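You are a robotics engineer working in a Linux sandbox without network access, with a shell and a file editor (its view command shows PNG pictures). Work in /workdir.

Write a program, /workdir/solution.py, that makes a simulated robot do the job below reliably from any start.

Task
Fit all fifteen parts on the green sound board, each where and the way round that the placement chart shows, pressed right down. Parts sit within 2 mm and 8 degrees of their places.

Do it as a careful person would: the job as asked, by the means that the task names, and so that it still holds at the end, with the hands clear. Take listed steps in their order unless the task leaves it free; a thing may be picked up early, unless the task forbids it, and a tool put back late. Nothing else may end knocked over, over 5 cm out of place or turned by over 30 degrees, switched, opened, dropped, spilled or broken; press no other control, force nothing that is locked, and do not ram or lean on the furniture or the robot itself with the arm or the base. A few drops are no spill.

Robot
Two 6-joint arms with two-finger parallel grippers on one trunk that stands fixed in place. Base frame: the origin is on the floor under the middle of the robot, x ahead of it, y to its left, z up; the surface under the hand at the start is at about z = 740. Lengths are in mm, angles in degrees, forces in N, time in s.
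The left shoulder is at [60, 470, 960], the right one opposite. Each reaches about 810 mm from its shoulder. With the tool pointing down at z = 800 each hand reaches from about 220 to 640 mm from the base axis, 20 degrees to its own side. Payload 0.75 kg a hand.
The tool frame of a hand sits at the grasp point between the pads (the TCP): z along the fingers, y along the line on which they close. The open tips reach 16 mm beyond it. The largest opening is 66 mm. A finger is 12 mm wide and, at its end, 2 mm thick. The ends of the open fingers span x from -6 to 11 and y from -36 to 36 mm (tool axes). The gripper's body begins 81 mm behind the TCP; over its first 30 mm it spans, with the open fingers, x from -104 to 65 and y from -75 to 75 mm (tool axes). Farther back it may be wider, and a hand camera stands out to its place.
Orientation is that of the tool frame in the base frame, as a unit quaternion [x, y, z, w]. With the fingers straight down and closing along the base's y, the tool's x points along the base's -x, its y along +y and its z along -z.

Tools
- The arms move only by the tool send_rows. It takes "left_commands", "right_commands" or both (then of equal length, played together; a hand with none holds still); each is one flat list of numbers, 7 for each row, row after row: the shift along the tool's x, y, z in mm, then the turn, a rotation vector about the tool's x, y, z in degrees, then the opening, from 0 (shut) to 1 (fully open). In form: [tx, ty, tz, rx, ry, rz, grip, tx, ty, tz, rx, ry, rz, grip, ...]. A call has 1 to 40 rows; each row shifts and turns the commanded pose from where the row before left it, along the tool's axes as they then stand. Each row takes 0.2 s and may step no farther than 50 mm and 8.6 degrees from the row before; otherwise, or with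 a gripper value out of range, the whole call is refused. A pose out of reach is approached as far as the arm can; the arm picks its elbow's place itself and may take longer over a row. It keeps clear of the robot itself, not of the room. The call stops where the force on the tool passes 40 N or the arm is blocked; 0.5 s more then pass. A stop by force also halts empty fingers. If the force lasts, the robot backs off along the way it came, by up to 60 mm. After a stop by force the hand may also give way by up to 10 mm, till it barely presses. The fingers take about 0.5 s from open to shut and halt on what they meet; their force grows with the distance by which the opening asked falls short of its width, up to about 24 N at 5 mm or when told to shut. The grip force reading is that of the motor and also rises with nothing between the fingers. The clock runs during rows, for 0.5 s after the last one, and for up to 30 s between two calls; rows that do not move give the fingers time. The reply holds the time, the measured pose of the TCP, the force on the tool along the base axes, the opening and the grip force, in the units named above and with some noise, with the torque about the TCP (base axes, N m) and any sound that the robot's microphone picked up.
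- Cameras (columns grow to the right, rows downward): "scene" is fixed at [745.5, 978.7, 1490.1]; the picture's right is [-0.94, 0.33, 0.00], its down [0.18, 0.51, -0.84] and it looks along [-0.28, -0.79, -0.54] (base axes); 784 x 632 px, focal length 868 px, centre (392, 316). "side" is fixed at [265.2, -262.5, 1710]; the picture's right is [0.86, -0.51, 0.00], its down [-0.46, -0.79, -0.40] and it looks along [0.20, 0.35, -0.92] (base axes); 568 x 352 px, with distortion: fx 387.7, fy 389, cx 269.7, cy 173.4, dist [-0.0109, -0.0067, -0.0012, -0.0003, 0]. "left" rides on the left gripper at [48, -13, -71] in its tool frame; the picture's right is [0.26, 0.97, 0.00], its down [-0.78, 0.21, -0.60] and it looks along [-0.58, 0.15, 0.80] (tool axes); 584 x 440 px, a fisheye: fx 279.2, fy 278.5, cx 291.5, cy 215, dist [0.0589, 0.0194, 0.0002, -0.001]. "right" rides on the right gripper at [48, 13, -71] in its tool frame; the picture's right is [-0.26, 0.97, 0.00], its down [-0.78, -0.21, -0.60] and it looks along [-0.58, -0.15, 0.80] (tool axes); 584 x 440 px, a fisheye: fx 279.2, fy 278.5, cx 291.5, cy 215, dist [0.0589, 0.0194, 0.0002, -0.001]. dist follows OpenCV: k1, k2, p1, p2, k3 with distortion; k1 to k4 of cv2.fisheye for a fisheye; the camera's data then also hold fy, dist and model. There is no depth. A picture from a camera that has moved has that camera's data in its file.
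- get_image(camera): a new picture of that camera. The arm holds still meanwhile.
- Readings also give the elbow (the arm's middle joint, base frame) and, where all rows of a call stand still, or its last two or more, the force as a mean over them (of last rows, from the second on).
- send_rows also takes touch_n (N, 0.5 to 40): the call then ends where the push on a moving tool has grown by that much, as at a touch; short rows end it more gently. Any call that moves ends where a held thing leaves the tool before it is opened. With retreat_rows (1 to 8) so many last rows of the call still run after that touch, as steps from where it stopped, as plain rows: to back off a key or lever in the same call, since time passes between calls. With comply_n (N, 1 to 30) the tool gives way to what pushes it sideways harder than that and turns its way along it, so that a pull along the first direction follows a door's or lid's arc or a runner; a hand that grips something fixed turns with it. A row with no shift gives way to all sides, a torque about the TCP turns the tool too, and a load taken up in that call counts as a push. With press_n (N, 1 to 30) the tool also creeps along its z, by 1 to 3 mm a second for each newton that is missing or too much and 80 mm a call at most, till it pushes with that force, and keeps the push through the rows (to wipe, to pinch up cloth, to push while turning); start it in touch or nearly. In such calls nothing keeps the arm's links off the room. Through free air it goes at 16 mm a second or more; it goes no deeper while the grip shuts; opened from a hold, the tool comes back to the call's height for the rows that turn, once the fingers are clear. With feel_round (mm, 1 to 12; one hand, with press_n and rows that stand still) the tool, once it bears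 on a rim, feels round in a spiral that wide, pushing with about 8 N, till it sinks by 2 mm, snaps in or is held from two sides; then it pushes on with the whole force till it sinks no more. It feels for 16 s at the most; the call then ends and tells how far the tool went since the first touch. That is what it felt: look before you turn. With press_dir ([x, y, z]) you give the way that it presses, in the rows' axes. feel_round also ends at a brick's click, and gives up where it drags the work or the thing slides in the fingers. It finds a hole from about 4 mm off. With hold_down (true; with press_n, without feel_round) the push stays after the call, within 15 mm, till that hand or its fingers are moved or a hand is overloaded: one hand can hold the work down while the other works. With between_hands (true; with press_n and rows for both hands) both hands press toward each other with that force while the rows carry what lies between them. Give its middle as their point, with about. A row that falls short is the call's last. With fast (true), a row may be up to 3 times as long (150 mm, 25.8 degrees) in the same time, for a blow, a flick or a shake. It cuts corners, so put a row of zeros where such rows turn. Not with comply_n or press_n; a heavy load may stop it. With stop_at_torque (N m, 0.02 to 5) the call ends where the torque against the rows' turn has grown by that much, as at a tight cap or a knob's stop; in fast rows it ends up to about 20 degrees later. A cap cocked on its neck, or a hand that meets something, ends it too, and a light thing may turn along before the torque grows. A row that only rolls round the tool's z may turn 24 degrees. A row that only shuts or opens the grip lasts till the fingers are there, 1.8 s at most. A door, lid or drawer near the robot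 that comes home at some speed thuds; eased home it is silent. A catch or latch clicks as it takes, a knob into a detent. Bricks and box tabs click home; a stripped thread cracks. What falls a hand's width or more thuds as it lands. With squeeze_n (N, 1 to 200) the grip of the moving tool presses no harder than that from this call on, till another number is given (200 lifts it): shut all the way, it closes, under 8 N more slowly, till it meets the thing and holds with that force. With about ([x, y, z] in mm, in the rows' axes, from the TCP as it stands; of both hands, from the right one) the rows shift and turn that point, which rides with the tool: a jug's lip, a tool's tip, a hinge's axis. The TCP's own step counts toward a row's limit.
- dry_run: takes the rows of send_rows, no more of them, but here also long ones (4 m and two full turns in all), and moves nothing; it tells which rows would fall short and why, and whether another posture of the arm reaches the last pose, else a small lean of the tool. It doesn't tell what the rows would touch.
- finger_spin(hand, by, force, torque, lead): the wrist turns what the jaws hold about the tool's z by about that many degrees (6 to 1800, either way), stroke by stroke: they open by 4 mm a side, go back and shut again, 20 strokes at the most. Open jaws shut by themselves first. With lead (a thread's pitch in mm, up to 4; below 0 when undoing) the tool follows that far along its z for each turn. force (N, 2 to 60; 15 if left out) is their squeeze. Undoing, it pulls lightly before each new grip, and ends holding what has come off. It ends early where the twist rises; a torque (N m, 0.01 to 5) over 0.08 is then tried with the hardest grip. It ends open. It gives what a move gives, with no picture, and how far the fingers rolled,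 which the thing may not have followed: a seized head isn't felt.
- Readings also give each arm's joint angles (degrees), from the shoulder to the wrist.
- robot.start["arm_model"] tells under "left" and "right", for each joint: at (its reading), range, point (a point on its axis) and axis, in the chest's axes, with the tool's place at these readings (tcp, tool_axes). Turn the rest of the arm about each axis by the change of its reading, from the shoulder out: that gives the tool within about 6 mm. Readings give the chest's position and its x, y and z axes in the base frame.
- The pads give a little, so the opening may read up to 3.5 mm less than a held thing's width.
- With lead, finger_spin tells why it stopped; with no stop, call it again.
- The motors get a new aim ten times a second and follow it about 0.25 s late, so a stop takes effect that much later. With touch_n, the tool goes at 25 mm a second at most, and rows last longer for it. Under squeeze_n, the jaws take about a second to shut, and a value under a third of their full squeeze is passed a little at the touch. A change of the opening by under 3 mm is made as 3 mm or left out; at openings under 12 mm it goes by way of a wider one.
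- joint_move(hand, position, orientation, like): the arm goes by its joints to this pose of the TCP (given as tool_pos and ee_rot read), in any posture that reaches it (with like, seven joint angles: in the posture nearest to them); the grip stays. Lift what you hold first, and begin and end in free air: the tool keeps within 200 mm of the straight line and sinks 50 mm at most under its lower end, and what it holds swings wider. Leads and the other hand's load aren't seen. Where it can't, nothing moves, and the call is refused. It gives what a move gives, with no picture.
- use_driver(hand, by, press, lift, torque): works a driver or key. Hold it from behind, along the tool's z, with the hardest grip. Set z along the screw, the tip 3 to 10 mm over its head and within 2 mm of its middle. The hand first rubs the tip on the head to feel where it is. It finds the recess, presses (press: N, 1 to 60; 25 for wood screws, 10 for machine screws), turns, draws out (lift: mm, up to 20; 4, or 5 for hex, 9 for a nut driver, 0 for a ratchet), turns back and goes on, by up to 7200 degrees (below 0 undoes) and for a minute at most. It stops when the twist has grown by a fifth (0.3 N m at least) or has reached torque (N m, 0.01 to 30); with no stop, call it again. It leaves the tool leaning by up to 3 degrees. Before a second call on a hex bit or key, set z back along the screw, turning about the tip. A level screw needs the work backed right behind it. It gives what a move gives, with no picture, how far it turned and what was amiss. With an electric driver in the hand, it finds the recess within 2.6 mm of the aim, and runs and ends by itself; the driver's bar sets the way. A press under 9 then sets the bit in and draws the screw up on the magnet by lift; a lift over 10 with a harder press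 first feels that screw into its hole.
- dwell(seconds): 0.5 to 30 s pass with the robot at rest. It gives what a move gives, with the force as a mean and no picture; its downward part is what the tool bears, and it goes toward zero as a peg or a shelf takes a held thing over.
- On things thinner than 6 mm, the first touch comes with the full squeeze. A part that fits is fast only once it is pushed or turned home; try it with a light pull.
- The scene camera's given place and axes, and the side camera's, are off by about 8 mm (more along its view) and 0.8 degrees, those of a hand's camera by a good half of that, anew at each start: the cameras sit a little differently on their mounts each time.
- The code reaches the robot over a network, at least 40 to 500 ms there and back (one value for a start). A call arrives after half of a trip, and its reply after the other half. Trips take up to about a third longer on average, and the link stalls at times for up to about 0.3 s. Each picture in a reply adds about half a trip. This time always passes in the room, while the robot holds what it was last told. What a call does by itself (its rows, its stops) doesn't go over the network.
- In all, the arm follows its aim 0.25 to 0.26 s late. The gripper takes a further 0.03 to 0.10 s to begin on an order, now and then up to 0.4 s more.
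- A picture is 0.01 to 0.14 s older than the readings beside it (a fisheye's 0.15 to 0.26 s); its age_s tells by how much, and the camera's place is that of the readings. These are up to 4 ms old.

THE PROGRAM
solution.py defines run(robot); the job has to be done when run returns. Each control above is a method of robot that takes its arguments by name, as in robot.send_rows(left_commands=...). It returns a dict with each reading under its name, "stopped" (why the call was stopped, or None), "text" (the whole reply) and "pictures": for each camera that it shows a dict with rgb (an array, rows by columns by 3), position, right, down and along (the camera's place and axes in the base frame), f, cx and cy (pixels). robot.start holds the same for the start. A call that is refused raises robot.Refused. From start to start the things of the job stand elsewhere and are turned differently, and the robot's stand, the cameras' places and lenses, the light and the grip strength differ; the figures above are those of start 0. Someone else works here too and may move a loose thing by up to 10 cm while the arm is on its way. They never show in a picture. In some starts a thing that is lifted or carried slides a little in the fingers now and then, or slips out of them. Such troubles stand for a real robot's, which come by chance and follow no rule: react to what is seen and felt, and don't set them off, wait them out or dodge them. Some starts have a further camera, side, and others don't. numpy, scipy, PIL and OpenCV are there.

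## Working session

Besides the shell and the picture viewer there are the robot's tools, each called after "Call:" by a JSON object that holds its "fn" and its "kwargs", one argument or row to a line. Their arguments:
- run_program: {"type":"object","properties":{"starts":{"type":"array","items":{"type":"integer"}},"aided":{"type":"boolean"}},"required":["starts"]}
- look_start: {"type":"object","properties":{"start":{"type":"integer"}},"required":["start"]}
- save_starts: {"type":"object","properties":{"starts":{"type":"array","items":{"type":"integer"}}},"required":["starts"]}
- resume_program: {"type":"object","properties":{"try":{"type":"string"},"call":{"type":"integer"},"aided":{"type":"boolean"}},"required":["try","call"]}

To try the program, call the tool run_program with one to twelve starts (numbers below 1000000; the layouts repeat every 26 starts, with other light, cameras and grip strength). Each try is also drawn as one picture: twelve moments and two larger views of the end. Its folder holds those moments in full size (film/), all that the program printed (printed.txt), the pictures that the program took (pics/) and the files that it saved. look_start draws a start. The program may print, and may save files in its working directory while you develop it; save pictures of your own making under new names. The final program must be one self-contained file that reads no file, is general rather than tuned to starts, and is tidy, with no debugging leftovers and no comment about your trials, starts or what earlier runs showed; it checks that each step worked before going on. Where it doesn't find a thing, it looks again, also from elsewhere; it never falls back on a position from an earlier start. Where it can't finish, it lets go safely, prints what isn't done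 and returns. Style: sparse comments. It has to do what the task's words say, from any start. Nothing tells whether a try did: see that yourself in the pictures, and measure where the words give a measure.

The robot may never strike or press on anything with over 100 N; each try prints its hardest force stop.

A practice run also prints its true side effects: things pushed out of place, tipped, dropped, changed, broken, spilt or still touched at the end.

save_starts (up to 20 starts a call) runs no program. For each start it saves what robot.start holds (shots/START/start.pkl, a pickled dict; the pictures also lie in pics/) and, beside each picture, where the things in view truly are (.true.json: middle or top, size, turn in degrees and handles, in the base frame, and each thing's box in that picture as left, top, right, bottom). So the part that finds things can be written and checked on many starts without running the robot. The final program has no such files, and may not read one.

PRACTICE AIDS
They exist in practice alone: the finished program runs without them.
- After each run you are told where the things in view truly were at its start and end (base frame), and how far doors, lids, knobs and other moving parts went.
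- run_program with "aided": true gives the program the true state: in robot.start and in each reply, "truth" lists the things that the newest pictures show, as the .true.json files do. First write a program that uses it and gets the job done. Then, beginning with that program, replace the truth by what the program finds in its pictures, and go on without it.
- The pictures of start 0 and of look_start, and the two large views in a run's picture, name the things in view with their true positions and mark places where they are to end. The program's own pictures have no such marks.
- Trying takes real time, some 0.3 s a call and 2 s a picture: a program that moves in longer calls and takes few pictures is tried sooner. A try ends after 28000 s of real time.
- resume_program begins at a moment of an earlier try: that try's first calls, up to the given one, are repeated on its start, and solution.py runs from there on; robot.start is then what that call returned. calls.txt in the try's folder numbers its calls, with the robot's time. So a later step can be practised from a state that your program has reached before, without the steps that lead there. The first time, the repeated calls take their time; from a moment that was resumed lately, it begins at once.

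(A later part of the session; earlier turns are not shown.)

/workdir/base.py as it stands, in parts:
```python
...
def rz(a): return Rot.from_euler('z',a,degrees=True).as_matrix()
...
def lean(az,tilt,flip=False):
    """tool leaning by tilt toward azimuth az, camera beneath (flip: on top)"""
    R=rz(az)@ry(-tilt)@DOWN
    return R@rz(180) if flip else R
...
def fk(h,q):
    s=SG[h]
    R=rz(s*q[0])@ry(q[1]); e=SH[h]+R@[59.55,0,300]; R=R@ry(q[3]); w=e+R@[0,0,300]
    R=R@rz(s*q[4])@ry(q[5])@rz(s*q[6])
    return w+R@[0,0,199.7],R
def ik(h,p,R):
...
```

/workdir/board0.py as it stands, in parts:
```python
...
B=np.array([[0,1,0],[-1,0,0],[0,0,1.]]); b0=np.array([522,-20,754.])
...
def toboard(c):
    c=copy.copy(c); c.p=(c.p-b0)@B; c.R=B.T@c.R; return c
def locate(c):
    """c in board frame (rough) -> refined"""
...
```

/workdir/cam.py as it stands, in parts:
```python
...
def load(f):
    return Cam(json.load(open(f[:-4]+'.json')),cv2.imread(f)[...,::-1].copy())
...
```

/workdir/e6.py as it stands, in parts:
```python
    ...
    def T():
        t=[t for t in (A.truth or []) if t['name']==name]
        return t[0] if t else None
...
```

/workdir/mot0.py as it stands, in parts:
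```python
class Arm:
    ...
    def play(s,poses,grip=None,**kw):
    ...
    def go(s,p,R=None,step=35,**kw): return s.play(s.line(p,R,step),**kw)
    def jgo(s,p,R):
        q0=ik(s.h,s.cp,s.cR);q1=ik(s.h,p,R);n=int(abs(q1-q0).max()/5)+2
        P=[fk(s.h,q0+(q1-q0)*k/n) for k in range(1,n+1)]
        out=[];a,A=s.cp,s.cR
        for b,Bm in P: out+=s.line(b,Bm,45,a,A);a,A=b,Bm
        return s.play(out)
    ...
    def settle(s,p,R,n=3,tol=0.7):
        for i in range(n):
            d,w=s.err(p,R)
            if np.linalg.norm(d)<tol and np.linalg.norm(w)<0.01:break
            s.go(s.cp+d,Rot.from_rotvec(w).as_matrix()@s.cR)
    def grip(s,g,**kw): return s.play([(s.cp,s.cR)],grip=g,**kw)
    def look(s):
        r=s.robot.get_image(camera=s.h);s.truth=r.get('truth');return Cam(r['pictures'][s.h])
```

View /tmp/m.png

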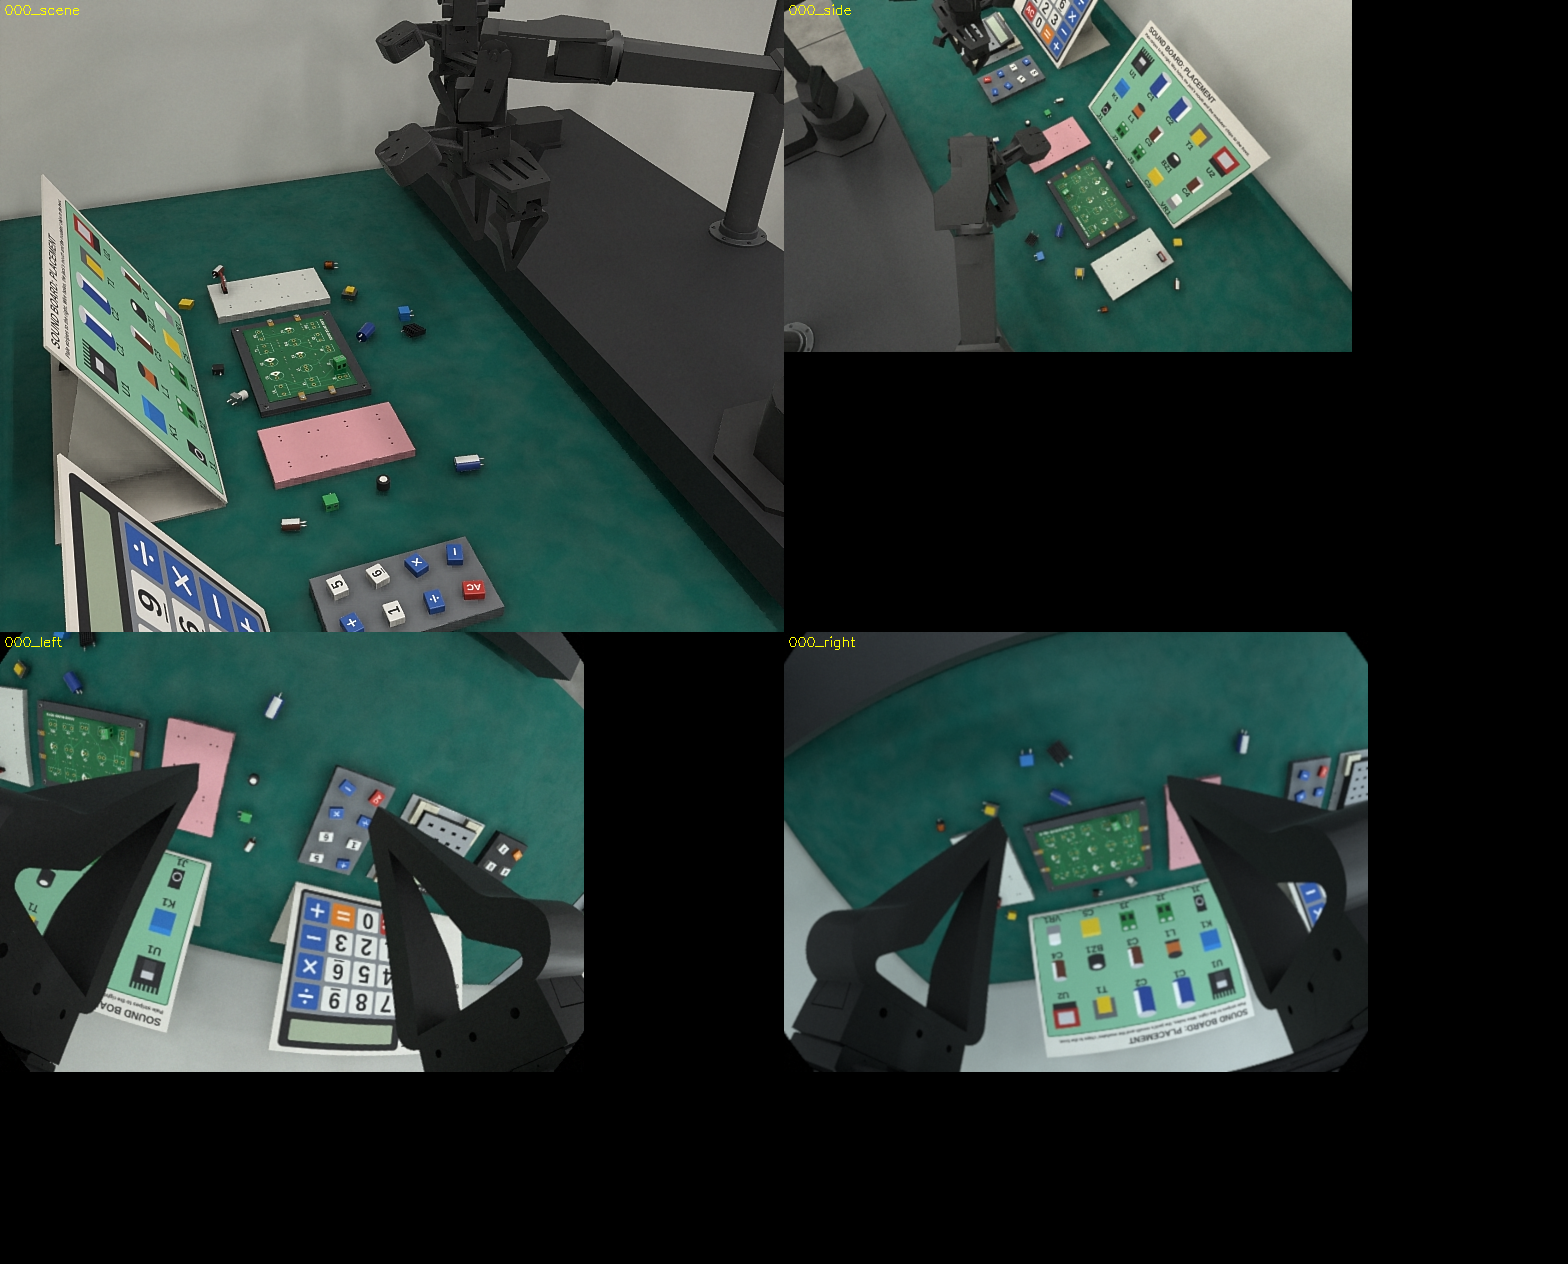

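```bash
cd /workdir; cat e5.py; ls runs/011_start0; head -c 2500 runs/011_start0/printed.txt; cat an5b.py | head -50
```

```text
def run(robot):
    A=Arm(robot,'right');h='right'
    A.jgo([520,-60,840],lean(0,45)); A.grip(.3)
    q0=ik(h,A.cp,A.cR);log=[]
    def to(qs,tag,pic=False):
        r=A.play([fk(h,q) for q in qs]);q=ik(h,A.p,A.R)
        e=dict(tag=tag,cmd=qs[-1],q=q,qr=A.q,p=A.p,R=A.R,f=A.f,t=r['time_s'],rt=time.time())
        if pic:
            c0=toboard(A.look());c1,n,er=locate(c0)
            if c1 is not None: e['c0']=(c0.p,c0.R);e['c1']=(c1.p,c1.R,n,er)
        log.append(e);pickle.dump(log,open('log.pkl','wb'))
    J=np.array([1,1,0,1,1,1,1.])
    for amp,st in((2.5,.25),):
        seq=np.r_[np.arange(st,amp+.01,st),np.arange(amp-st,-amp-.01,-st),np.arange(-amp+st,amp+.01,st)]
        for k,a in enumerate(seq): to([q0+J*a],'ramp',k%5==4)
    for k in range(8): to([q0+J*(amp+.05*(k+1))],'fine')
    for k in range(3): to([q0+J*(amp+.4)]*5,'hold')
    rng=np.random.default_rng(0)
    for k in range(10):
        t=q0+J*rng.uniform(-1,1,7)*.7
        to([t+J*1.8*(-1)**i*(1-i/12) for i in range(12) for _ in range(2)]+[t],'dither',True)
    for k in range(16):
        t=q0+J*rng.choice([-1,1],7)*rng.uniform(0,3,7)
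        to([t],'step')
    pickle.dump(log,open('log.pkl','wb'))
calls.txt
film
film.png
log.pkl
pics
printed.txt
solution.py
from base import *
np.set_printoptions(precision=2,suppress=True,linewidth=200,sign=' ')
L=pickle.load(open('runs/011_start0/log.pkl','rb'))
for e in L[36:71]:
    p,R=fk('right',e['cmd'])
    print(e['tag'][:4],e['p']-p,np.degrees(Rot.from_matrix(e['R']@R.T).as_rotvec()),e['f'])
```

```bash
cd /workdir; cat > /tmp/a.py <<'E'
import sys; sys.path.insert(0,'/workdir')
from base import *
np.set_printoptions(precision=2,suppress=True,linewidth=200,sign=' ')
L=pickle.load(open('runs/011_start0/log.pkl','rb'))
def jac(h,q):
    p,R=fk(h,q);J=[]
    for i in (0,1,3,4,5,6):
        d=q.copy();d[i]+=1e-3;p1,R1=fk(h,d);J.append(np.r_[(p1-p)/np.radians(1e-3)/1000,Rot.from_matrix(R1@R.T).as_rotvec()/np.radians(1e-3)])
    return np.array(J).T
for e in L[28:62]:
    i=[0,1,3,4,5,6]
    J=jac('right',e['q'])
    print(e['tag'][:4],(e['cmd']-e['q'])[i],(J[:3].T@e['f'])[:3],e['f'],round(e['t'],2))
E
python /tmp/a.py; cat runs/011_start0/calls.txt | head -8
```

```text
ramp [-0.06 -1.19 -0.56 -1.01  0.01  0.37] [ 0.66  2.43  0.77] [ 1.7  2.8 -4.4] 31.2
ramp [-0.06 -1.28 -0.34 -0.85  0.01  0.3 ] [-0.25  2.22  0.79] [ 2.3  1.4 -3.9] 32.1
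ramp [ 0.18 -0.87 -0.14 -0.48  0.34 -0.03] [ 0.47  1.77  0.8 ] [ 0.4  1.3 -3. ] 33.2
ramp [ 0.05 -0.69  0.22 -0.34  0.07 -0.1 ] [-0.11  0.76  0.04] [ 1.7  1.2 -1.5] 34.0
ramp [ 0.16 -0.41  0.35 -0.18  0.06 -0.09] [ 0.12  0.38 -0.05] [ 0.9  1.  -0.8] 34.8
ramp [ 0.16 -0.13  0.43 -0.52  0.17  0.09] [-0.16 -0.72 -1.08] [ 2.6  1.9  0.7] 35.6
ramp [ 0.22  0.2   0.16 -0.37  0.45 -0.07] [-0.1  -0.68 -0.53] [ 0.6  0.3  1. ] 36.4
ramp [ 0.2   0.35 -0.06 -0.29  0.5  -0.31] [-0.62 -0.48  0.15] [-0.8 -2.   1.1] 37.9
ramp [ 0.08  0.47  0.11 -0.17  0.37 -0.25] [-0.13 -1.13 -0.45] [-0.6 -0.8  2. ] 38.7
ramp [ 0.18  0.47  0.12 -0.34  0.4  -0.04] [-0.84 -1.27 -0.69] [ 0.9 -1.   2.1] 39.5
ramp [ 0.13  0.39  0.33 -0.39  0.2   0.18] [-0.1  -1.01 -0.78] [ 0.8  0.5  1.5] 40.3
ramp [ 0.16  0.31  0.26 -0.26  0.19  0.08] [-0.34 -0.36  0.03] [-0.4 -1.1  0.8] 41.2
ramp [ 0.1   0.48  0.02 -0.43  0.11  0.01] [-0.73 -0.69  0.42] [-1.9 -3.3  1.9] 42.8
ramp [ 0.16  0.6   0.12 -0.25  0.38  0.03] [ 0.03 -1.03 -0.8 ] [ 0.7  0.7  1.5] 43.6
ramp [ 0.05  0.45  0.16 -0.04  0.42 -0.16] [-0.13 -0.71 -0.38] [ 0.1 -0.2  1.2] 44.4
ramp [ 0.09  0.48  0.07  0.19  0.29 -0.51] [-0.13 -0.48 -0.28] [ 0.2 -0.1  0.8] 45.2
ramp [ 0.19  0.47  0.27  0.05  0.29 -0.13] [-0.82 -0.96 -0.45] [ 0.8 -1.1  1.7] 46.0
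ramp [ 0.14  0.53  0.38 -0.3   0.15  0.16] [-0.2  -0.93 -0.68] [ 0.8  0.3  1.4] 47.4
ramp [ 0.08  0.48  0.38 -0.26  0.15  0.05] [-0.03 -1.31 -0.84] [ 0.4  0.3  2.1] 48.2
ramp [ 0.05  0.55  0.11 -0.01  0.37 -0.06] [-0.05 -1.35 -0.67] [-0.2 -0.3  2.4] 49.0
ramp [ 0.06  0.43  0.33  0.04  0.37  0.05] [ 0.23 -1.48 -1.1 ] [ 0.6  1.1  2.2] 49.8
ramp [ 0.12  0.43  0.27  0.07  0.3  -0.16] [-0.08 -1.34 -0.82] [ 0.4  0.2  2.2] 50.5
fine [ 0.15  0.38  0.26 -0.12  0.28 -0.11] [-0.53 -0.5   0.18] [-0.7 -1.9  1.4] 52.0
fine [ 0.1   0.27  0.37 -0.51  0.28  0.03] [-0.45 -0.26  0.4 ] [-1.1 -2.1  1.1] 52.8
fine [ 0.11  0.28  0.42 -0.42  0.23  0.03] [ 0.57 -1.8  -1.48] [ 0.8  2.1  2.5] 53.6
fine [ 0.22  0.32  0.2  -0.32  0.45 -0.17] [-0.22 -1.13 -1.14] [ 2.   1.4  1.3] 54.5
fine [ 0.19  0.38  0.18 -0.23  0.45 -0.34] [-0.06 -1.1  -1.01] [ 1.4  1.2  1.4] 55.3
fine [ 0.19  0.28  0.21 -0.87 -0.11  0.55] [-0.86  0.05  1.45] [-3.3 -5.2  1.7] 56.1
fine [ 0.18  0.31  0.32 -0.66 -0.02  0.43] [-0.2  -0.77 -0.61] [ 0.9  0.4  1.1] 56.9
fine [ 0.21  0.4   0.27 -0.62  0.21  0.5 ] [-0.24 -1.01 -0.76] [ 1.   0.4  1.5] 57.7
hold [ 0.16  0.33  0.34 -0.62  0.03  0.39] [ 0.32 -0.38 -0.1 ] [-0.8  0.   0.8] 59.3
hold [ 0.15  0.3   0.32 -0.59  0.05  0.34] [ 0.58 -0.98 -0.54] [-0.8  0.6  1.7] 60.9
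hold [ 0.12  0.27  0.3  -0.55  0.11  0.37] [-0.08 -1.28 -0.72] [ 0.2  0.   2.2] 62.5
dith [ 0.   -0.24 -0.4  -0.7   0.23  0.52] [-0.44  1.05  0.97] [-0.7 -1.6 -1.4] 69.1
1 3.9 s send_rows
2 4.9 s send_rows
3 5.7 s send_rows
4 6.5 s send_rows
5 7.2 s send_rows
6 8.0 s send_rows
7 8.8 s send_rows
8 8.9 s get_image
```

```bash
cd /workdir; cat > e7.py <<'E'
def run(robot):
    np.set_printoptions(precision=2,suppress=True,linewidth=200,sign=' ')
    A=Arm(robot,'right');h='right'
    A.jgo([520,-60,840],lean(0,45)); A.grip(.3)
    log=[]
    def do(tag,ds,**kw):
        p=A.cp.copy();P=[]
        for d in ds: p=p+d;P.append((p,A.cR))
        r=A.play(P,**kw)
        log.append(dict(tag=tag,cp=A.cp.copy(),cR=A.cR.copy(),p=A.p,R=A.R,f=A.f,m=r[h+'_moment'],t=r['time_s'],st=r['stopped']))
    e=np.array([0,1,0.])
    for s in (0.001,0.01,0.03,0.1,0.3,1,3):
        for k in range(12): do('one%g'%s,[e*s*(-1)**k])
    for s in (0.01,0.1,0.5):
        for k in range(8): do('ten%g'%s,[e*s*(-1)**k]*10)
    for k in range(10): do('touch',[e*1*(-1)**k],touch_n=20)
    for k in range(10): do('tail',[e*1*(-1)**k,e*0,e*0,e*0])
    for k in range(10): do('comply',[e*1*(-1)**k],comply_n=20)
    pickle.dump(log,open('log.pkl','wb'))
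E
cat base.py cam.py <(tail -n +2 board0.py) mot0.py e7.py > solution.py
```

```text
(no output)
```

Call:
{"fn": "run_program", "kwargs": {
  "starts": [0],
  "aided": true
}}

```text
start 0: the program ran to its end; ended at 163 s after 140 calls; force stops 0; side effects: none; picture: runs/013_start0/film.png
truly, at the start (base frame, mm): buzzer middle [490.0, 264.0, 749.0], turned -2.0 degrees; power jack middle [636.0, -32.0, 745.0], turned 77.0 degrees; relay middle [332.0, -81.0, 748.0], turned 80.0 degrees; terminal block middle [557.0, 265.0, 746.0], turned 180.0 degrees; terminal block middle [473.0, 27.0, 758.0], turned -168.0 degrees; film capacitor middle [650.0, -228.0, 744.0], turned 150.0 degrees; choke coil middle [400.0, -265.0, 747.0], turned 159.0 degrees; volume control middle [622.0, 41.0, 747.0], turned -57.0 degrees; audio transformer middle [397.0, -166.0, 749.0], turned 146.0 degrees; small capacitor middle [606.0, 288.0, 746.0], turned 165.0 degrees; small capacitor middle [588.0, -306.0, 746.0], turned 51.0 degrees; voice module middle [588.0, -235.0, 762.0], turned -90.0 degrees; large capacitor middle [377.0, 263.0, 749.0], turned 170.0 degrees; large capacitor middle [410.0, -49.0, 749.0], turned -45.0 degrees; amplifier module middle [340.0, -32.0, 747.0], turned -64.0 degrees; minus key middle [456.0, 400.0, 755.0], turned -109.0 degrees
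truly, at the end (base frame, mm): buzzer middle [490.0, 264.0, 749.0], turned -2.0 degrees; power jack middle [636.0, -32.0, 745.0], turned 77.0 degrees; relay middle [332.0, -81.0, 748.0], turned 80.0 degrees; terminal block middle [557.0, 265.0, 746.0], turned 180.0 degrees; terminal block middle [473.0, 27.0, 758.0], turned -168.0 degrees; film capacitor middle [650.0, -228.0, 744.0], turned 150.0 degrees; choke coil middle [400.0, -265.0, 747.0], turned 159.0 degrees; volume control middle [622.0, 41.0, 747.0], turned -57.0 degrees; audio transformer middle [397.0, -166.0, 749.0], turned 146.0 degrees; small capacitor middle [606.0, 288.0, 746.0], turned 165.0 degrees; small capacitor middle [588.0, -306.0, 746.0], turned 51.0 degrees; voice module middle [588.0, -235.0, 762.0], turned -90.0 degrees; large capacitor middle [377.0, 263.0, 749.0], turned 170.0 degrees; large capacitor middle [410.0, -49.0, 749.0], turned -45.0 degrees; amplifier module middle [340.0, -32.0, 747.0], turned -64.0 degrees; white parts tray middle [522.0, -210.0, 746.0], turned -90.0 degrees
```

```bash
cd /workdir; cat > /tmp/a.py <<'E'
import sys; sys.path.insert(0,'/workdir')
from base import *
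np.set_printoptions(precision=2,suppress=True,linewidth=200,sign=' ')
L=pickle.load(open('runs/013_start0/log.pkl','rb'))
tags=[]
for e in L:
    if e['tag'] not in tags: tags.append(e['tag'])
for t in tags:
    E=np.array([np.r_[e['p']-e['cp'],np.degrees(Rot.from_matrix(e['R']@e['cR'].T).as_rotvec())] for e in L if e['tag']==t])
    print(t.ljust(9),'mean',E.mean(0),'sd',E.std(0),'dsd',np.diff(E,axis=0).std(0)/1.41)
for e in L[:30]: print(e['tag'],e['p']-e['cp'],np.degrees(Rot.from_matrix(e['R']@e['cR'].T).as_rotvec()),e['f'])
E
python /tmp/a.py
```

```text
one0.001  mean [-1.12  2.92  4.59  0.57  0.16 -0.1 ] sd [ 0.07  0.18  0.4   0.05  0.07  0.07] dsd [ 0.03  0.05  0.03  0.03  0.03  0.05]
one0.01   mean [-1.06  2.42  3.63  0.36  0.23 -0.11] sd [ 0.05  0.14  0.2   0.06  0.    0.03] dsd [ 0.02  0.03  0.05  0.02  0.    0.02]
one0.03   mean [-1.25  2.14  2.8   0.3   0.29 -0.13] sd [ 0.09  0.13  0.28  0.01  0.05  0.03] dsd [ 0.06  0.07  0.06  0.01  0.02  0.03]
one0.1    mean [-1.1   1.79  1.84  0.27  0.28 -0.15] sd [ 0.04  0.1   0.22  0.05  0.05  0.03] dsd [ 0.05  0.09  0.06  0.04  0.02  0.03]
one0.3    mean [-1.16  1.45  0.79  0.18  0.33 -0.12] sd [ 0.05  0.18  0.32  0.04  0.    0.05] dsd [ 0.02  0.22  0.03  0.03  0.    0.03]
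one1      mean [-1.08  0.93  0.09  0.18  0.33 -0.13] sd [ 0.08  0.5   0.14  0.02  0.    0.05] dsd [ 0.03  0.71  0.03  0.01  0.    0.03]
one3      mean [-0.41  0.62  0.81  0.19  0.3  -0.16] sd [ 0.33  1.53  0.56  0.03  0.05  0.08] dsd [ 0.29  2.1   0.5   0.03  0.05  0.07]
ten0.01   mean [-0.87  1.5  -0.95  0.15  0.39 -0.14] sd [ 0.41  0.3   0.81  0.09  0.07  0.03] dsd [ 0.11  0.1   0.18  0.08  0.04  0.02]
ten0.1    mean [-1.16  0.65 -1.9   0.25  0.44 -0.26] sd [ 0.11  0.5   0.1   0.04  0.01  0.04] dsd [ 0.05  0.7   0.05  0.05  0.01  0.02]
ten0.5    mean [-0.53  0.92 -0.17  0.43  0.32 -0.22] sd [ 0.95  1.95  1.95  0.13  0.1   0.11] dsd [ 1.21  2.67  2.27  0.15  0.13  0.14]
touch     mean [-2.16  1.38 -4.29  0.14  0.51 -0.13] sd [ 0.42  0.67  0.68  0.08  0.05  0.07] dsd [ 0.2   0.67  0.31  0.03  0.02  0.03]
tail      mean [-2.18  0.75 -4.49  0.12  0.51 -0.11] sd [ 0.3   0.54  0.35  0.06  0.05  0.04] dsd [ 0.03  0.71  0.04  0.04  0.02  0.03]
comply    mean [-1.72  0.74 -3.83  0.19  0.48 -0.17] sd [ 0.1   0.5   0.05  0.    0.    0.  ] dsd [ 0.08  0.7   0.02  0.    0.    0.  ]
one0.001 [-1.2  3.2  5.3] [ 0.56  0.08 -0.14] [-2.4 -2.6  1.5]
one0.001 [-1.2  3.2  5.1] [ 0.62  0.08  0.01] [-1.7 -2.9  1.2]
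one0.001 [-1.2  3.1  5. ] [ 0.62  0.08  0.01] [-1.8 -2.1  2.1]
one0.001 [-1.2  3.1  4.9] [ 0.62  0.08  0.01] [-2.  -2.6  0.9]
one0.001 [-1.1  2.9  4.7] [ 0.62  0.08  0.01] [-1.6 -2.3  2.1]
one0.001 [-1.1  2.9  4.6] [ 0.55  0.23 -0.14] [-0.7 -2.6  0.7]
one0.001 [-1.1  2.9  4.5] [ 0.55  0.23 -0.14] [-1.5 -1.9  1.8]
one0.001 [-1.1  2.8  4.4] [ 0.55  0.23 -0.14] [-0.9 -1.8  2.1]
one0.001 [-1.1  2.8  4.3] [ 0.55  0.23 -0.14] [-1.7 -1.8  0.8]
one0.001 [-1.1  2.7  4.2] [ 0.55  0.23 -0.14] [-1.5 -1.7  1. ]
one0.001 [-1.   2.7  4.1] [ 0.55  0.23 -0.14] [-1.3 -1.5  1.7]
one0.001 [-1.   2.7  4. ] [ 0.45  0.23 -0.19] [-0.9 -1.   1.6]
one0.01 [-1.    2.59  4.  ] [ 0.45  0.23 -0.19] [-1.1 -1.6  0.7]
one0.01 [-1.   2.6  3.9] [ 0.41  0.23 -0.08] [-0.9 -1.7  1.1]
one0.01 [-1.    2.59  3.8 ] [ 0.41  0.23 -0.08] [-1.5 -1.5  0.9]
one0.01 [-1.   2.6  3.7] [ 0.41  0.23 -0.08] [-1.8 -1.2  2. ]
one0.01 [-1.    2.49  3.6 ] [ 0.41  0.23 -0.08] [-1.5 -2.4  1.5]
one0.01 [-1.1  2.4  3.7] [ 0.41  0.23 -0.08] [-1.1 -1.1  1. ]
one0.01 [-1.1   2.39  3.7 ] [ 0.3   0.23 -0.12] [-1.3 -2.4  1.3]
one0.01 [-1.1  2.3  3.6] [ 0.3   0.23 -0.12] [-0.7 -1.3  0.6]
one0.01 [-1.1   2.29  3.5 ] [ 0.3   0.23 -0.12] [-1.4 -2.   0.7]
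one0.01 [-1.1  2.3  3.4] [ 0.3   0.23 -0.12] [-0.4 -0.7  0.7]
one0.01 [-1.1   2.29  3.4 ] [ 0.3   0.23 -0.12] [-1.  -1.3  0.4]
one0.01 [-1.1  2.2  3.3] [ 0.3   0.23 -0.12] [-0.7 -0.7  1.4]
one0.03 [-1.1   2.17  3.2 ] [ 0.3   0.23 -0.12] [-1.5 -1.3  1.1]
one0.03 [-1.3  2.3  3.1] [ 0.3   0.23 -0.12] [-1.7 -1.4  1.1]
one0.03 [-1.3   2.27  3.1 ] [ 0.3   0.23 -0.12] [-2.3 -0.7  0.4]
one0.03 [-1.3  2.3  3. ] [ 0.3   0.23 -0.12] [-1.7 -1.6  1.2]
one0.03 [-1.3   2.17  2.9 ] [ 0.34  0.23 -0.23] [-0.5 -1.2  1.3]
one0.03 [-1.3  2.2  2.9] [ 0.3   0.33 -0.12] [-1.3 -0.9  0.5]
```

```bash
cd /workdir; cat > e8.py <<'E'
def run(robot):
    A=Arm(robot,'right');h='right'
    A.jgo([520,-60,860],lean(0,45)); A.grip(.3)
    log=[]
    def do(tag,P,**kw):
        r=A.play(P,**kw)
        log.append(dict(tag=tag,cp=A.cp.copy(),cR=A.cR.copy(),p=A.p,R=A.R,f=A.f,m=r[h+'_moment'],t=r['time_s'],st=r['stopped'],q=A.q))
    for k in range(24): do('down',[(A.cp+[0,0,-.7],A.cR)])
    for k in range(16): do('down3',[(A.cp+[0,0,-2],A.cR)])
    q=ik(h,A.cp,A.cR)
    for j,s in ((0,.06),(1,.2),(3,.1),(5,.15)):
        for k in range(24):
            q[j]+=s if k>=12 else -s
            do('j%d'%j,[fk(h,q)])
    pickle.dump(log,open('log.pkl','wb'))
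E
cat base.py cam.py <(tail -n +2 board0.py) mot0.py e8.py > solution.py
```

```text
(no output)
```

Call:
{"fn": "run_program", "kwargs": {
  "starts": [0],
  "aided": true
}}

```text
start 0: the program ran to its end; ended at 112 s after 138 calls; force stops 0; side effects: none; picture: runs/014_start0/film.png
truly, at the start (base frame, mm): buzzer middle [490.0, 264.0, 749.0], turned -2.0 degrees; power jack middle [636.0, -32.0, 745.0], turned 77.0 degrees; relay middle [332.0, -81.0, 748.0], turned 80.0 degrees; terminal block middle [557.0, 265.0, 746.0], turned 180.0 degrees; terminal block middle [473.0, 27.0, 758.0], turned -168.0 degrees; film capacitor middle [650.0, -228.0, 744.0], turned 150.0 degrees; choke coil middle [400.0, -265.0, 747.0], turned 159.0 degrees; volume control middle [622.0, 41.0, 747.0], turned -57.0 degrees; audio transformer middle [397.0, -166.0, 749.0], turned 146.0 degrees; small capacitor middle [606.0, 288.0, 746.0], turned 165.0 degrees; small capacitor middle [588.0, -306.0, 746.0], turned 51.0 degrees; voice module middle [588.0, -235.0, 762.0], turned -90.0 degrees; large capacitor middle [377.0, 263.0, 749.0], turned 170.0 degrees; large capacitor middle [410.0, -49.0, 749.0], turned -45.0 degrees; amplifier module middle [340.0, -32.0, 747.0], turned -64.0 degrees; minus key middle [456.0, 400.0, 755.0], turned -109.0 degrees
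truly, at the end (base frame, mm): buzzer middle [490.0, 264.0, 749.0], turned -2.0 degrees; power jack middle [636.0, -32.0, 745.0], turned 77.0 degrees; relay middle [332.0, -81.0, 748.0], turned 80.0 degrees; terminal block middle [557.0, 265.0, 746.0], turned 180.0 degrees; terminal block middle [473.0, 27.0, 758.0], turned -168.0 degrees; film capacitor middle [650.0, -228.0, 744.0], turned 150.0 degrees; choke coil middle [400.0, -265.0, 747.0], turned 159.0 degrees; volume control middle [622.0, 41.0, 747.0], turned -57.0 degrees; audio transformer middle [397.0, -166.0, 749.0], turned 146.0 degrees; small capacitor middle [606.0, 288.0, 746.0], turned 165.0 degrees; small capacitor middle [588.0, -306.0, 746.0], turned 51.0 degrees; voice module middle [588.0, -235.0, 762.0], turned -90.0 degrees; large capacitor middle [377.0, 263.0, 749.0], turned 170.0 degrees; large capacitor middle [410.0, -49.0, 749.0], turned -45.0 degrees; amplifier module middle [340.0, -32.0, 747.0], turned -64.0 degrees; white parts tray middle [522.0, -210.0, 746.0], turned -90.0 degrees
```

```bash
cd /workdir; cat > /tmp/a.py <<'E'
import sys; sys.path.insert(0,'/workdir')
from base import *
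np.set_printoptions(precision=2,suppress=True,linewidth=200,sign=' ',floatmode='fixed')
L=pickle.load(open('runs/014_start0/log.pkl','rb'))
i=[0,1,3,4,5,6]
q0=ik('right',L[0]['cp'],L[0]['cR'])
for k,e in enumerate(L):
    if k<40 and k%2: continue
    c=ik('right',e['cp'],e['cR']);q=ik('right',e['p'],e['R'])
    print(e['tag'][:5].ljust(5),(q-q0)[i],(c-q)[i])
E
python /tmp/a.py
```

```text
down  [ 0.13 -0.38 -0.47  1.14  0.37 -0.68] [-0.13  0.38  0.47 -1.14 -0.37  0.68]
down  [ 0.14 -0.27 -0.35  0.76  0.21 -0.28] [-0.14  0.40  0.39 -0.90 -0.32  0.47]
down  [ 0.13 -0.10 -0.29  0.59  0.06 -0.04] [-0.13  0.37  0.36 -0.86 -0.27  0.43]
down  [ 0.11 -0.04 -0.34  0.64  0.09  0.02] [-0.11  0.44  0.46 -1.04 -0.41  0.56]
down  [ 0.09  0.07 -0.32  0.54 -0.01  0.14] [-0.09  0.47  0.47 -1.08 -0.42  0.63]
down  [ 0.10  0.41 -0.23  0.21 -0.35  0.41] [-0.10  0.27  0.41 -0.90 -0.18  0.55]
down  [ 0.13  0.50 -0.23 -0.08 -0.31  0.90] [-0.13  0.32  0.45 -0.74 -0.32  0.26]
down  [ 0.09  0.48 -0.15 -0.12 -0.38  0.93] [-0.09  0.48  0.40 -0.84 -0.36  0.42]
down  [ 0.10  0.56 -0.06 -0.26 -0.52  1.03] [-0.10  0.53  0.34 -0.84 -0.32  0.52]
down  [ 0.09  0.84 -0.02 -0.51 -0.72  1.38] [-0.09  0.39  0.33 -0.72 -0.22  0.36]
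down  [ 0.08  1.00 -0.03 -0.63 -0.82  1.53] [-0.08  0.37  0.37 -0.74 -0.21  0.39]
down  [ 0.09  1.07 -0.02 -0.70 -0.86  1.64] [-0.09  0.44  0.38 -0.81 -0.28  0.48]
down3 [ 0.07  1.27  0.14 -0.97 -1.20  2.06] [-0.07  0.52  0.27 -0.80 -0.13  0.43]
down3 [ 0.06  1.66  0.10 -1.27 -1.42  2.46] [-0.06  0.54  0.36 -0.90 -0.19  0.57]
down3 [ 0.08  2.11  0.03 -1.61 -1.44  3.10] [-0.08  0.51  0.48 -0.96 -0.44  0.48]
down3 [ 0.06  2.71  0.07 -2.01 -1.66  3.54] [-0.06  0.33  0.47 -0.96 -0.48  0.59]
down3 [ 0.05  3.07  0.16 -2.33 -1.93  4.02] [-0.05  0.40  0.41 -1.04 -0.47  0.66]
down3 [ 0.06  3.56  0.22 -2.80 -2.24  4.67] [-0.06  0.34  0.36 -0.96 -0.41  0.55]
down3 [ 0.09  3.99  0.03 -3.24 -2.58  5.23] [-0.09  0.36  0.55 -0.93 -0.32  0.53]
down3 [ 0.09  4.44  0.16 -3.75 -2.86  6.03] [-0.09  0.36  0.41 -0.82 -0.29  0.27]
j0    [ 0.08  4.68  0.18 -3.99 -2.95  6.20] [-0.14  0.34  0.38 -0.78 -0.32  0.37]
j0    [ 0.06  4.65  0.27 -4.04 -3.15  6.20] [-0.18  0.38  0.29 -0.72 -0.12  0.37]
j0    [ 0.05  4.67  0.25 -4.04 -3.15  6.19] [-0.23  0.35  0.31 -0.73 -0.11  0.38]
j0    [ 0.03  4.69  0.26 -4.06 -3.18  6.21] [-0.27  0.33  0.31 -0.70 -0.09  0.36]
j0    [-0.18  4.67  0.34 -3.90 -3.32  6.08] [-0.12  0.35  0.22 -0.87  0.06  0.49]
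j0    [-0.18  4.68  0.37 -3.93 -3.35  6.12] [-0.18  0.34  0.19 -0.83  0.08  0.45]
j0    [-0.30  4.72  0.35 -4.18 -3.44  6.24] [-0.12  0.30  0.21 -0.59  0.17  0.33]
j0    [-0.37  4.70  0.37 -4.18 -3.60  6.23] [-0.11  0.32  0.19 -0.59  0.33  0.34]
j0    [-0.35  4.76  0.29 -4.16 -3.47  6.18] [-0.19  0.26  0.27 -0.61  0.20  0.40]
j0    [-0.49  4.70  0.68 -4.47 -3.66  6.70] [-0.11  0.32 -0.12 -0.30  0.39 -0.13]
j0    [-0.50  4.68  0.74 -4.50 -3.69  6.74] [-0.16  0.34 -0.18 -0.26  0.43 -0.17]
j0    [-0.50  4.72  0.66 -4.46 -3.58  6.91] [-0.22  0.30 -0.10 -0.30  0.31 -0.33]
j0    [-0.50  4.72  0.69 -4.49 -3.60  6.93] [-0.16  0.30 -0.12 -0.28  0.33 -0.36]
j0    [-0.50  4.74  0.69 -4.51 -3.61  6.96] [-0.10  0.28 -0.12 -0.26  0.34 -0.39]
j0    [-0.49  4.83  0.50 -4.42 -3.44  6.81] [-0.05  0.19  0.06 -0.35  0.18 -0.24]
j0    [-0.48  4.85  0.45 -4.40 -3.31  6.74] [-0.00  0.17  0.11 -0.37  0.05 -0.17]
j0    [-0.49  4.85  0.46 -4.40 -3.33  6.73] [ 0.07  0.17  0.10 -0.37  0.06 -0.16]
j0    [-0.49  4.84  0.51 -4.43 -3.34  6.78] [ 0.13  0.18  0.05 -0.33  0.08 -0.21]
j0    [-0.49  4.84  0.53 -4.45 -3.47  6.85] [ 0.19  0.18  0.03 -0.31  0.20 -0.28]
j0    [-0.44  4.85  0.54 -4.47 -3.43  6.91] [ 0.20  0.17  0.03 -0.30  0.17 -0.33]
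j0    [-0.36  4.85  0.54 -4.48 -3.43  6.88] [ 0.18  0.17  0.02 -0.28  0.16 -0.31]
j0    [-0.24  4.82  0.66 -4.56 -3.54  7.00] [ 0.12  0.20 -0.10 -0.21  0.28 -0.43]
j0    [-0.17  4.85  0.58 -4.51 -3.46  6.99] [ 0.11  0.17 -0.02 -0.26  0.20 -0.41]
j0    [-0.16  4.81  0.65 -4.55 -3.47  7.04] [ 0.16  0.21 -0.09 -0.22  0.21 -0.47]
j1    [-0.14  4.85  0.59 -4.52 -3.39  6.87] [ 0.14 -0.03 -0.03 -0.24  0.12 -0.30]
j1    [-0.14  4.80  0.68 -4.18 -3.44  6.28] [ 0.14 -0.18 -0.12 -0.58  0.18  0.29]
j1    [-0.11  4.85  0.50 -4.05 -3.15  6.30] [ 0.11 -0.43  0.07 -0.71 -0.12  0.27]
j1    [-0.07  4.89  0.49 -4.62 -3.24  6.81] [ 0.07 -0.67  0.07 -0.15 -0.03 -0.24]
j1    [-0.07  4.90  0.36 -4.13 -3.01  6.19] [ 0.07 -0.88  0.20 -0.63 -0.26  0.38]
j1    [-0.09  4.81  0.49 -4.40 -3.37  6.53] [ 0.09 -0.99  0.07 -0.37  0.10  0.04]
j1    [-0.04  4.79  0.50 -4.55 -3.37  6.56] [ 0.04 -1.17  0.06 -0.22  0.10  0.01]
j1    [-0.02  4.68  0.57 -4.73 -3.39  6.84] [ 0.02 -1.26 -0.01 -0.04  0.12 -0.27]
j1    [-0.06  4.44  0.61 -4.54 -3.41  6.61] [ 0.06 -1.22 -0.05 -0.22  0.14 -0.04]
j1    [-0.07  4.31  0.50 -4.49 -3.34  6.58] [ 0.07 -1.29  0.06 -0.28  0.08 -0.01]
j1    [-0.04  4.22  0.60 -4.33 -3.12  6.40] [ 0.04 -1.40 -0.04 -0.43 -0.15  0.17]
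j1    [-0.05  4.05  0.49 -4.24 -3.10  6.47] [ 0.05 -1.43  0.07 -0.53 -0.17  0.11]
j1    [-0.01  3.99  0.43 -4.35 -3.02  6.76] [ 0.01 -1.17  0.13 -0.41 -0.25 -0.19]
j1    [-0.01  3.96  0.45 -4.49 -3.09  6.65] [ 0.01 -0.94  0.12 -0.27 -0.18 -0.08]
j1    [-0.04  3.86  0.65 -4.59 -3.39  6.85] [ 0.04 -0.64 -0.09 -0.17  0.12 -0.27]
j1    [-0.03  3.91  0.48 -4.09 -3.10  6.32] [ 0.03 -0.49  0.08 -0.68 -0.17  0.25]
j1    [-0.02  3.95  0.37 -4.03 -3.14  6.04] [ 0.02 -0.33  0.19 -0.74 -0.12  0.54]
j1    [-0.06  3.88  0.45 -3.88 -3.43  5.89] [ 0.06 -0.06  0.12 -0.89  0.17  0.69]
j1    [-0.04  3.93  0.37 -4.01 -3.31  6.20] [ 0.04  0.09  0.19 -0.75  0.04  0.38]
j1    [-0.03  3.91  0.42 -4.05 -3.33  6.24] [ 0.03  0.31  0.14 -0.72  0.06  0.33]
j1    [-0.04  4.10  0.53 -4.16 -3.23  6.26] [ 0.04  0.32  0.03 -0.60 -0.04  0.32]
j1    [-0.02  4.29  0.41 -4.23 -3.11  6.42] [ 0.02  0.33  0.15 -0.54 -0.16  0.16]
j1    [-0.03  4.47  0.37 -4.35 -3.24  6.73] [ 0.03  0.35  0.20 -0.42 -0.02 -0.15]
j1    [-0.01  4.64  0.46 -4.37 -3.40  6.54] [ 0.01  0.38  0.10 -0.40  0.13  0.03]
j3    [-0.01  4.71  0.43 -4.40 -3.28  6.64] [ 0.01  0.31  0.03 -0.36  0.01 -0.07]
j3    [-0.01  4.73  0.40 -4.40 -3.27  6.64] [ 0.01  0.29 -0.04 -0.37  0.00 -0.07]
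j3    [-0.00  4.73  0.40 -4.39 -3.21  6.49] [ 0.00  0.29 -0.14 -0.37 -0.06  0.08]
j3    [ 0.01  4.76  0.29 -4.33 -3.13  6.77] [-0.01  0.26 -0.13 -0.44 -0.14 -0.19]
j3    [ 0.03  4.77  0.35 -4.55 -3.15  6.98] [-0.03  0.25 -0.29 -0.22 -0.11 -0.41]
j3    [ 0.03  4.80  0.30 -4.52 -3.14  6.95] [-0.03  0.22 -0.34 -0.24 -0.13 -0.38]
j3    [-0.01  4.81 -0.23 -4.11 -3.13  6.31] [ 0.01  0.21  0.09 -0.66 -0.13  0.26]
j3    [-0.04  4.81 -0.33 -3.79 -3.14  5.89] [ 0.04  0.21  0.09 -0.97 -0.13  0.68]
j3    [-0.00  4.82 -0.29 -4.07 -3.16  6.41] [ 0.00  0.21 -0.05 -0.70 -0.11  0.16]
j3    [-0.00  4.85 -0.35 -4.04 -3.09  6.47] [ 0.00  0.17 -0.08 -0.73 -0.17  0.10]
j3    [ 0.01  4.86 -0.38 -4.02 -3.08  6.46] [-0.01  0.16 -0.15 -0.74 -0.18  0.11]
j3    [-0.04  4.82 -0.60 -3.78 -3.22  6.08] [ 0.04  0.20 -0.03 -0.99 -0.04  0.49]
j3    [-0.03  4.82 -0.63 -3.76 -3.20  6.05] [ 0.03  0.20  0.10 -1.01 -0.06  0.52]
j3    [-0.04  4.85 -0.66 -3.75 -3.21  6.05] [ 0.04  0.18  0.22 -1.01 -0.06  0.53]
j3    [-0.04  4.82 -0.61 -3.93 -3.28  6.34] [ 0.04  0.20  0.27 -0.83  0.02  0.24]
j3    [-0.04  4.87 -0.64 -3.95 -3.29  6.36] [ 0.04  0.15  0.40 -0.82  0.02  0.21]
j3    [ 0.00  4.91 -0.65 -4.21 -3.23  6.71] [-0.00  0.11  0.52 -0.56 -0.03 -0.14]
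j3    [-0.00  4.89 -0.26 -4.33 -3.33  6.71] [ 0.00  0.13  0.22 -0.44  0.06 -0.14]
j3    [ 0.00  4.89 -0.20 -4.37 -3.35  6.77] [-0.00  0.13  0.27 -0.39  0.08 -0.20]
j3    [-0.02  4.79  0.11 -4.57 -3.61  6.71] [ 0.02  0.23  0.05 -0.19  0.35 -0.13]
j3    [ 0.01  4.90 -0.01 -4.55 -3.18  6.78] [-0.01  0.12  0.27 -0.22 -0.09 -0.20]
j3    [ 0.02  4.90  0.01 -4.57 -3.18  6.81] [-0.02  0.12  0.35 -0.20 -0.08 -0.24]
j3    [-0.00  4.89  0.00 -4.40 -3.19  6.67] [ 0.00  0.13  0.46 -0.36 -0.07 -0.09]
j3    [ 0.00  4.91  0.05 -4.47 -3.23  6.76] [-0.00  0.11  0.51 -0.30 -0.03 -0.18]
j5    [ 0.01  4.87  0.24 -4.60 -3.20  6.90] [-0.01  0.15  0.32 -0.16 -0.22 -0.33]
j5    [ 0.00  4.91  0.24 -4.42 -3.59  6.81] [-0.00  0.11  0.32 -0.35  0.03 -0.24]
j5    [ 0.01  4.91  0.29 -4.47 -3.62  6.87] [-0.01  0.11  0.27 -0.30 -0.10 -0.30]
j5    [ 0.01  4.91  0.34 -4.51 -3.64  6.93] [-0.01  0.12  0.22 -0.26 -0.22 -0.36]
j5    [ 0.00  4.90  0.41 -4.58 -3.88  6.85] [-0.00  0.12  0.15 -0.19 -0.14 -0.28]
j5    [ 0.03  4.97  0.31 -4.53 -3.73  6.77] [-0.03  0.05  0.26 -0.23 -0.44 -0.20]
j5    [-0.01  4.91  0.39 -4.40 -3.92  6.59] [ 0.01  0.11  0.17 -0.36 -0.39 -0.02]
j5    [ 0.01  4.90  0.43 -4.05 -4.39  6.43] [-0.01  0.12  0.13 -0.72 -0.07  0.14]
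j5    [ 0.01  4.92  0.41 -4.05 -4.52  6.11] [-0.01  0.10  0.15 -0.72 -0.09  0.46]
j5    [ 0.01  4.96  0.31 -3.98 -4.49  6.03] [-0.01  0.06  0.25 -0.78 -0.28  0.54]
j5    [ 0.01  4.96  0.31 -3.98 -4.49  6.03] [-0.01  0.06  0.25 -0.78 -0.43  0.54]
j5    [-0.00  4.90  0.45 -4.30 -5.06  6.26] [ 0.00  0.12  0.11 -0.47 -0.01  0.31]
j5    [ 0.01  4.93  0.41 -4.29 -5.00  6.37] [-0.01  0.09  0.15 -0.48  0.08  0.21]
j5    [ 0.01  4.92  0.46 -4.33 -5.02  6.42] [-0.01  0.10  0.10 -0.44  0.25  0.16]
j5    [ 0.00  4.92  0.49 -4.35 -5.04  6.44] [-0.00  0.10  0.07 -0.41  0.42  0.13]
j5    [ 0.03  4.98  0.46 -4.39 -4.70  6.74] [-0.03  0.04  0.10 -0.38  0.23 -0.17]
j5    [ 0.03  5.00  0.46 -4.40 -4.71  6.75] [-0.03  0.03  0.10 -0.37  0.39 -0.18]
j5    [ 0.03  4.99  0.45 -3.98 -4.41  5.94] [-0.03  0.03  0.12 -0.78  0.24  0.63]
j5    [ 0.03  4.99  0.45 -3.98 -4.41  5.94] [-0.03  0.03  0.12 -0.78  0.39  0.63]
j5    [ 0.02  5.00  0.44 -3.91 -3.96  6.06] [-0.02  0.02  0.13 -0.86  0.10  0.51]
j5    [ 0.02  5.01  0.44 -3.99 -3.97  6.13] [-0.02  0.01  0.12 -0.78  0.25  0.44]
j5    [ 0.02  5.00  0.44 -3.98 -3.96  6.11] [-0.02  0.02  0.12 -0.79  0.40  0.46]
j5    [-0.02  5.02  0.42 -4.36 -3.54  6.57] [ 0.02  0.00  0.14 -0.40  0.12  0.00]
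j5    [-0.01  5.07  0.27 -4.05 -3.37  6.25] [ 0.01 -0.05  0.29 -0.71  0.11  0.32]
```

```bash
cd /workdir; cat > e9.py <<'E'
def run(robot):
    np.set_printoptions(precision=2,suppress=True,linewidth=200)
    A=Arm(robot,'right')
    name='voice module'
    def T():
        t=[t for t in (A.truth or []) if t['name']==name]
        return t[0] if t else None
    def st(tag,look=False):
        if look: A.look()
        t=T() if look else None
        print(tag,'cmd',A.cp.round(1),'at',A.p,'f',A.f,'w',A.w,(t['centre'],t['yaw'],t['tilt']) if t else '')
    R=lean(90,35)
    A.jgo([540,-88,850],R); A.grip(.5)
    A.go([540,-88,815]);A.settle(np.array([540,-88,815]),R)
    c0=toboard(A.look());c1,n,e=locate(c0);print(n,e,c1.p-c0.p)
    Rc=B@c1.R@c0.R.T@B.T; tp=b0+B@c1.p+Rc@(A.p-(b0+B@c0.p)); off=tp-A.p; print('tool offset',off,np.degrees(Rot.from_matrix(Rc).as_rotvec()))
    R2=Rc.T@R
    c=np.array([588,-235,766.]); goal=c-R@[2.5,0,9]-off
    A.go(goal+[0,0,45],R2);A.go(goal+[0,0,25]);A.settle(goal+[0,0,25],R2);st('pre',1)
    A.go(A.cp+[0,0,-25],step=8);A.settle(goal,R2,2);st('at',1)
    A.grip(0);st('shut',1)
    A.go(A.cp+[0,0,50],step=6);st('held',1)
    slot=np.array([562,-88,764.])
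    A.go(A.cp+[-26,147,0]);st('over',1)
    for k in range(3):
        t=T(); d=slot+[0,0,12]-t['centre']
        Rg=rz(-90-t['yaw'])@A.R;g=A.p+d
        A.go(A.cp+d,rz(-90-t['yaw'])@A.cR);A.settle(g,Rg,3,0.5);st('hover',1)
    print(repr(A.cp),repr(Rot.from_matrix(A.cR).as_rotvec()*1000))
    pickle.dump((A.cp,A.cR),open('cmd.pkl','wb'))
E
cat base.py cam.py <(tail -n +2 board0.py) mot0.py e9.py > solution.py
```

```text
(no output)
```

Call:
{"fn": "run_program", "kwargs": {
  "starts": [0],
  "aided": true
}}

```text
start 0: the program ran to its end; ended at 36 s after 38 calls; force stops 0; side effects: sb u2 is still touched; picture: runs/015_start0/film.png
truly, at the start (base frame, mm): buzzer middle [490.0, 264.0, 749.0], turned -2.0 degrees; power jack middle [636.0, -32.0, 745.0], turned 77.0 degrees; relay middle [332.0, -81.0, 748.0], turned 80.0 degrees; terminal block middle [557.0, 265.0, 746.0], turned 180.0 degrees; terminal block middle [473.0, 27.0, 758.0], turned -168.0 degrees; film capacitor middle [650.0, -228.0, 744.0], turned 150.0 degrees; choke coil middle [400.0, -265.0, 747.0], turned 159.0 degrees; volume control middle [622.0, 41.0, 747.0], turned -57.0 degrees; audio transformer middle [397.0, -166.0, 749.0], turned 146.0 degrees; small capacitor middle [606.0, 288.0, 746.0], turned 165.0 degrees; small capacitor middle [588.0, -306.0, 746.0], turned 51.0 degrees; voice module middle [588.0, -235.0, 762.0], turned -90.0 degrees; large capacitor middle [377.0, 263.0, 749.0], turned 170.0 degrees; large capacitor middle [410.0, -49.0, 749.0], turned -45.0 degrees; amplifier module middle [340.0, -32.0, 747.0], turned -64.0 degrees; minus key middle [456.0, 400.0, 755.0], turned -109.0 degrees
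truly, at the end (base frame, mm): buzzer middle [490.0, 264.0, 749.0], turned -2.0 degrees; power jack middle [636.0, -32.0, 745.0], turned 77.0 degrees; relay middle [332.0, -81.0, 748.0], turned 80.0 degrees; terminal block middle [557.0, 265.0, 746.0], turned 180.0 degrees; terminal block middle [473.0, 27.0, 758.0], turned -168.0 degrees; film capacitor middle [650.0, -228.0, 744.0], turned 150.0 degrees; choke coil middle [400.0, -265.0, 747.0], turned 159.0 degrees; volume control middle [622.0, 41.0, 747.0], turned -57.0 degrees; audio transformer middle [397.0, -166.0, 749.0], turned 146.0 degrees; small capacitor middle [606.0, 288.0, 746.0], turned 165.0 degrees; small capacitor middle [588.0, -306.0, 746.0], turned 51.0 degrees; voice module middle [561.0, -89.0, 772.0], turned -90.0 degrees; large capacitor middle [377.0, 263.0, 749.0], turned 170.0 degrees; large capacitor middle [410.0, -49.0, 749.0], turned -45.0 degrees; amplifier module middle [340.0, -32.0, 747.0], turned -64.0 degrees; white parts tray middle [516.0, -210.0, 746.0], turned -91.0 degrees
20 0.10786150711540998 [10.74  1.09  4.6 ]
tool offset [ 5.53 -9.76  9.53] [ 3.25 -1.53 -2.62]
pre cmd [ 584.6 -229.4  792.9] at [ 581.7 -228.5  788.3] f [-6.2 -2.   1. ] w 32.9 ([588.0, -235.0, 762.0], -90.0, 0)
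at cmd [ 582.1 -231.5  762.5] at [ 583.8 -227.4  765.7] f [0.4 0.7 4.7] w 32.9 ([588.0, -235.0, 762.0], -90.0, 0)
shut cmd [ 582.1 -231.5  762.5] at [ 582.9 -226.9  765.5] f [3.9 0.8 5.5] w 5.9 ([588.0, -234.0, 762.0], -90.0, 1)
held cmd [ 582.1 -231.5  812.5] at [ 577.3 -229.7  798.1] f [ 6.7  0.7 -3.9] w 5.9 ([582.0, -237.0, 795.0], -89.0, 1)
over cmd [556.1 -84.5 812.5] at [553.6 -80.7 814.3] f [-9.7 -5.2  1.9] w 5.9 ([557.0, -86.0, 814.0], -88.0, 0)
hover cmd [557.3 -83.  778.9] at [556.4 -84.  772.7] f [-5.  -2.9  0. ] w 5.9 ([560.0, -89.0, 771.0], -91.0, 1)
hover cmd [558.2 -86.3 772.4] at [556.9 -82.6 775.7] f [1.6 1.1 2.2] w 5.9 ([560.0, -88.0, 774.0], -89.0, 1)
hover cmd [560.1 -81.2 784.2] at [557.9 -84.5 773. ] f [-2.3 -2.3 -0.8] w 5.9 ([561.0, -89.0, 772.0], -90.0, 2)
array([560.12, -81.23, 784.17]) array([-1945.46,  1903.7 ,   569.04])
```

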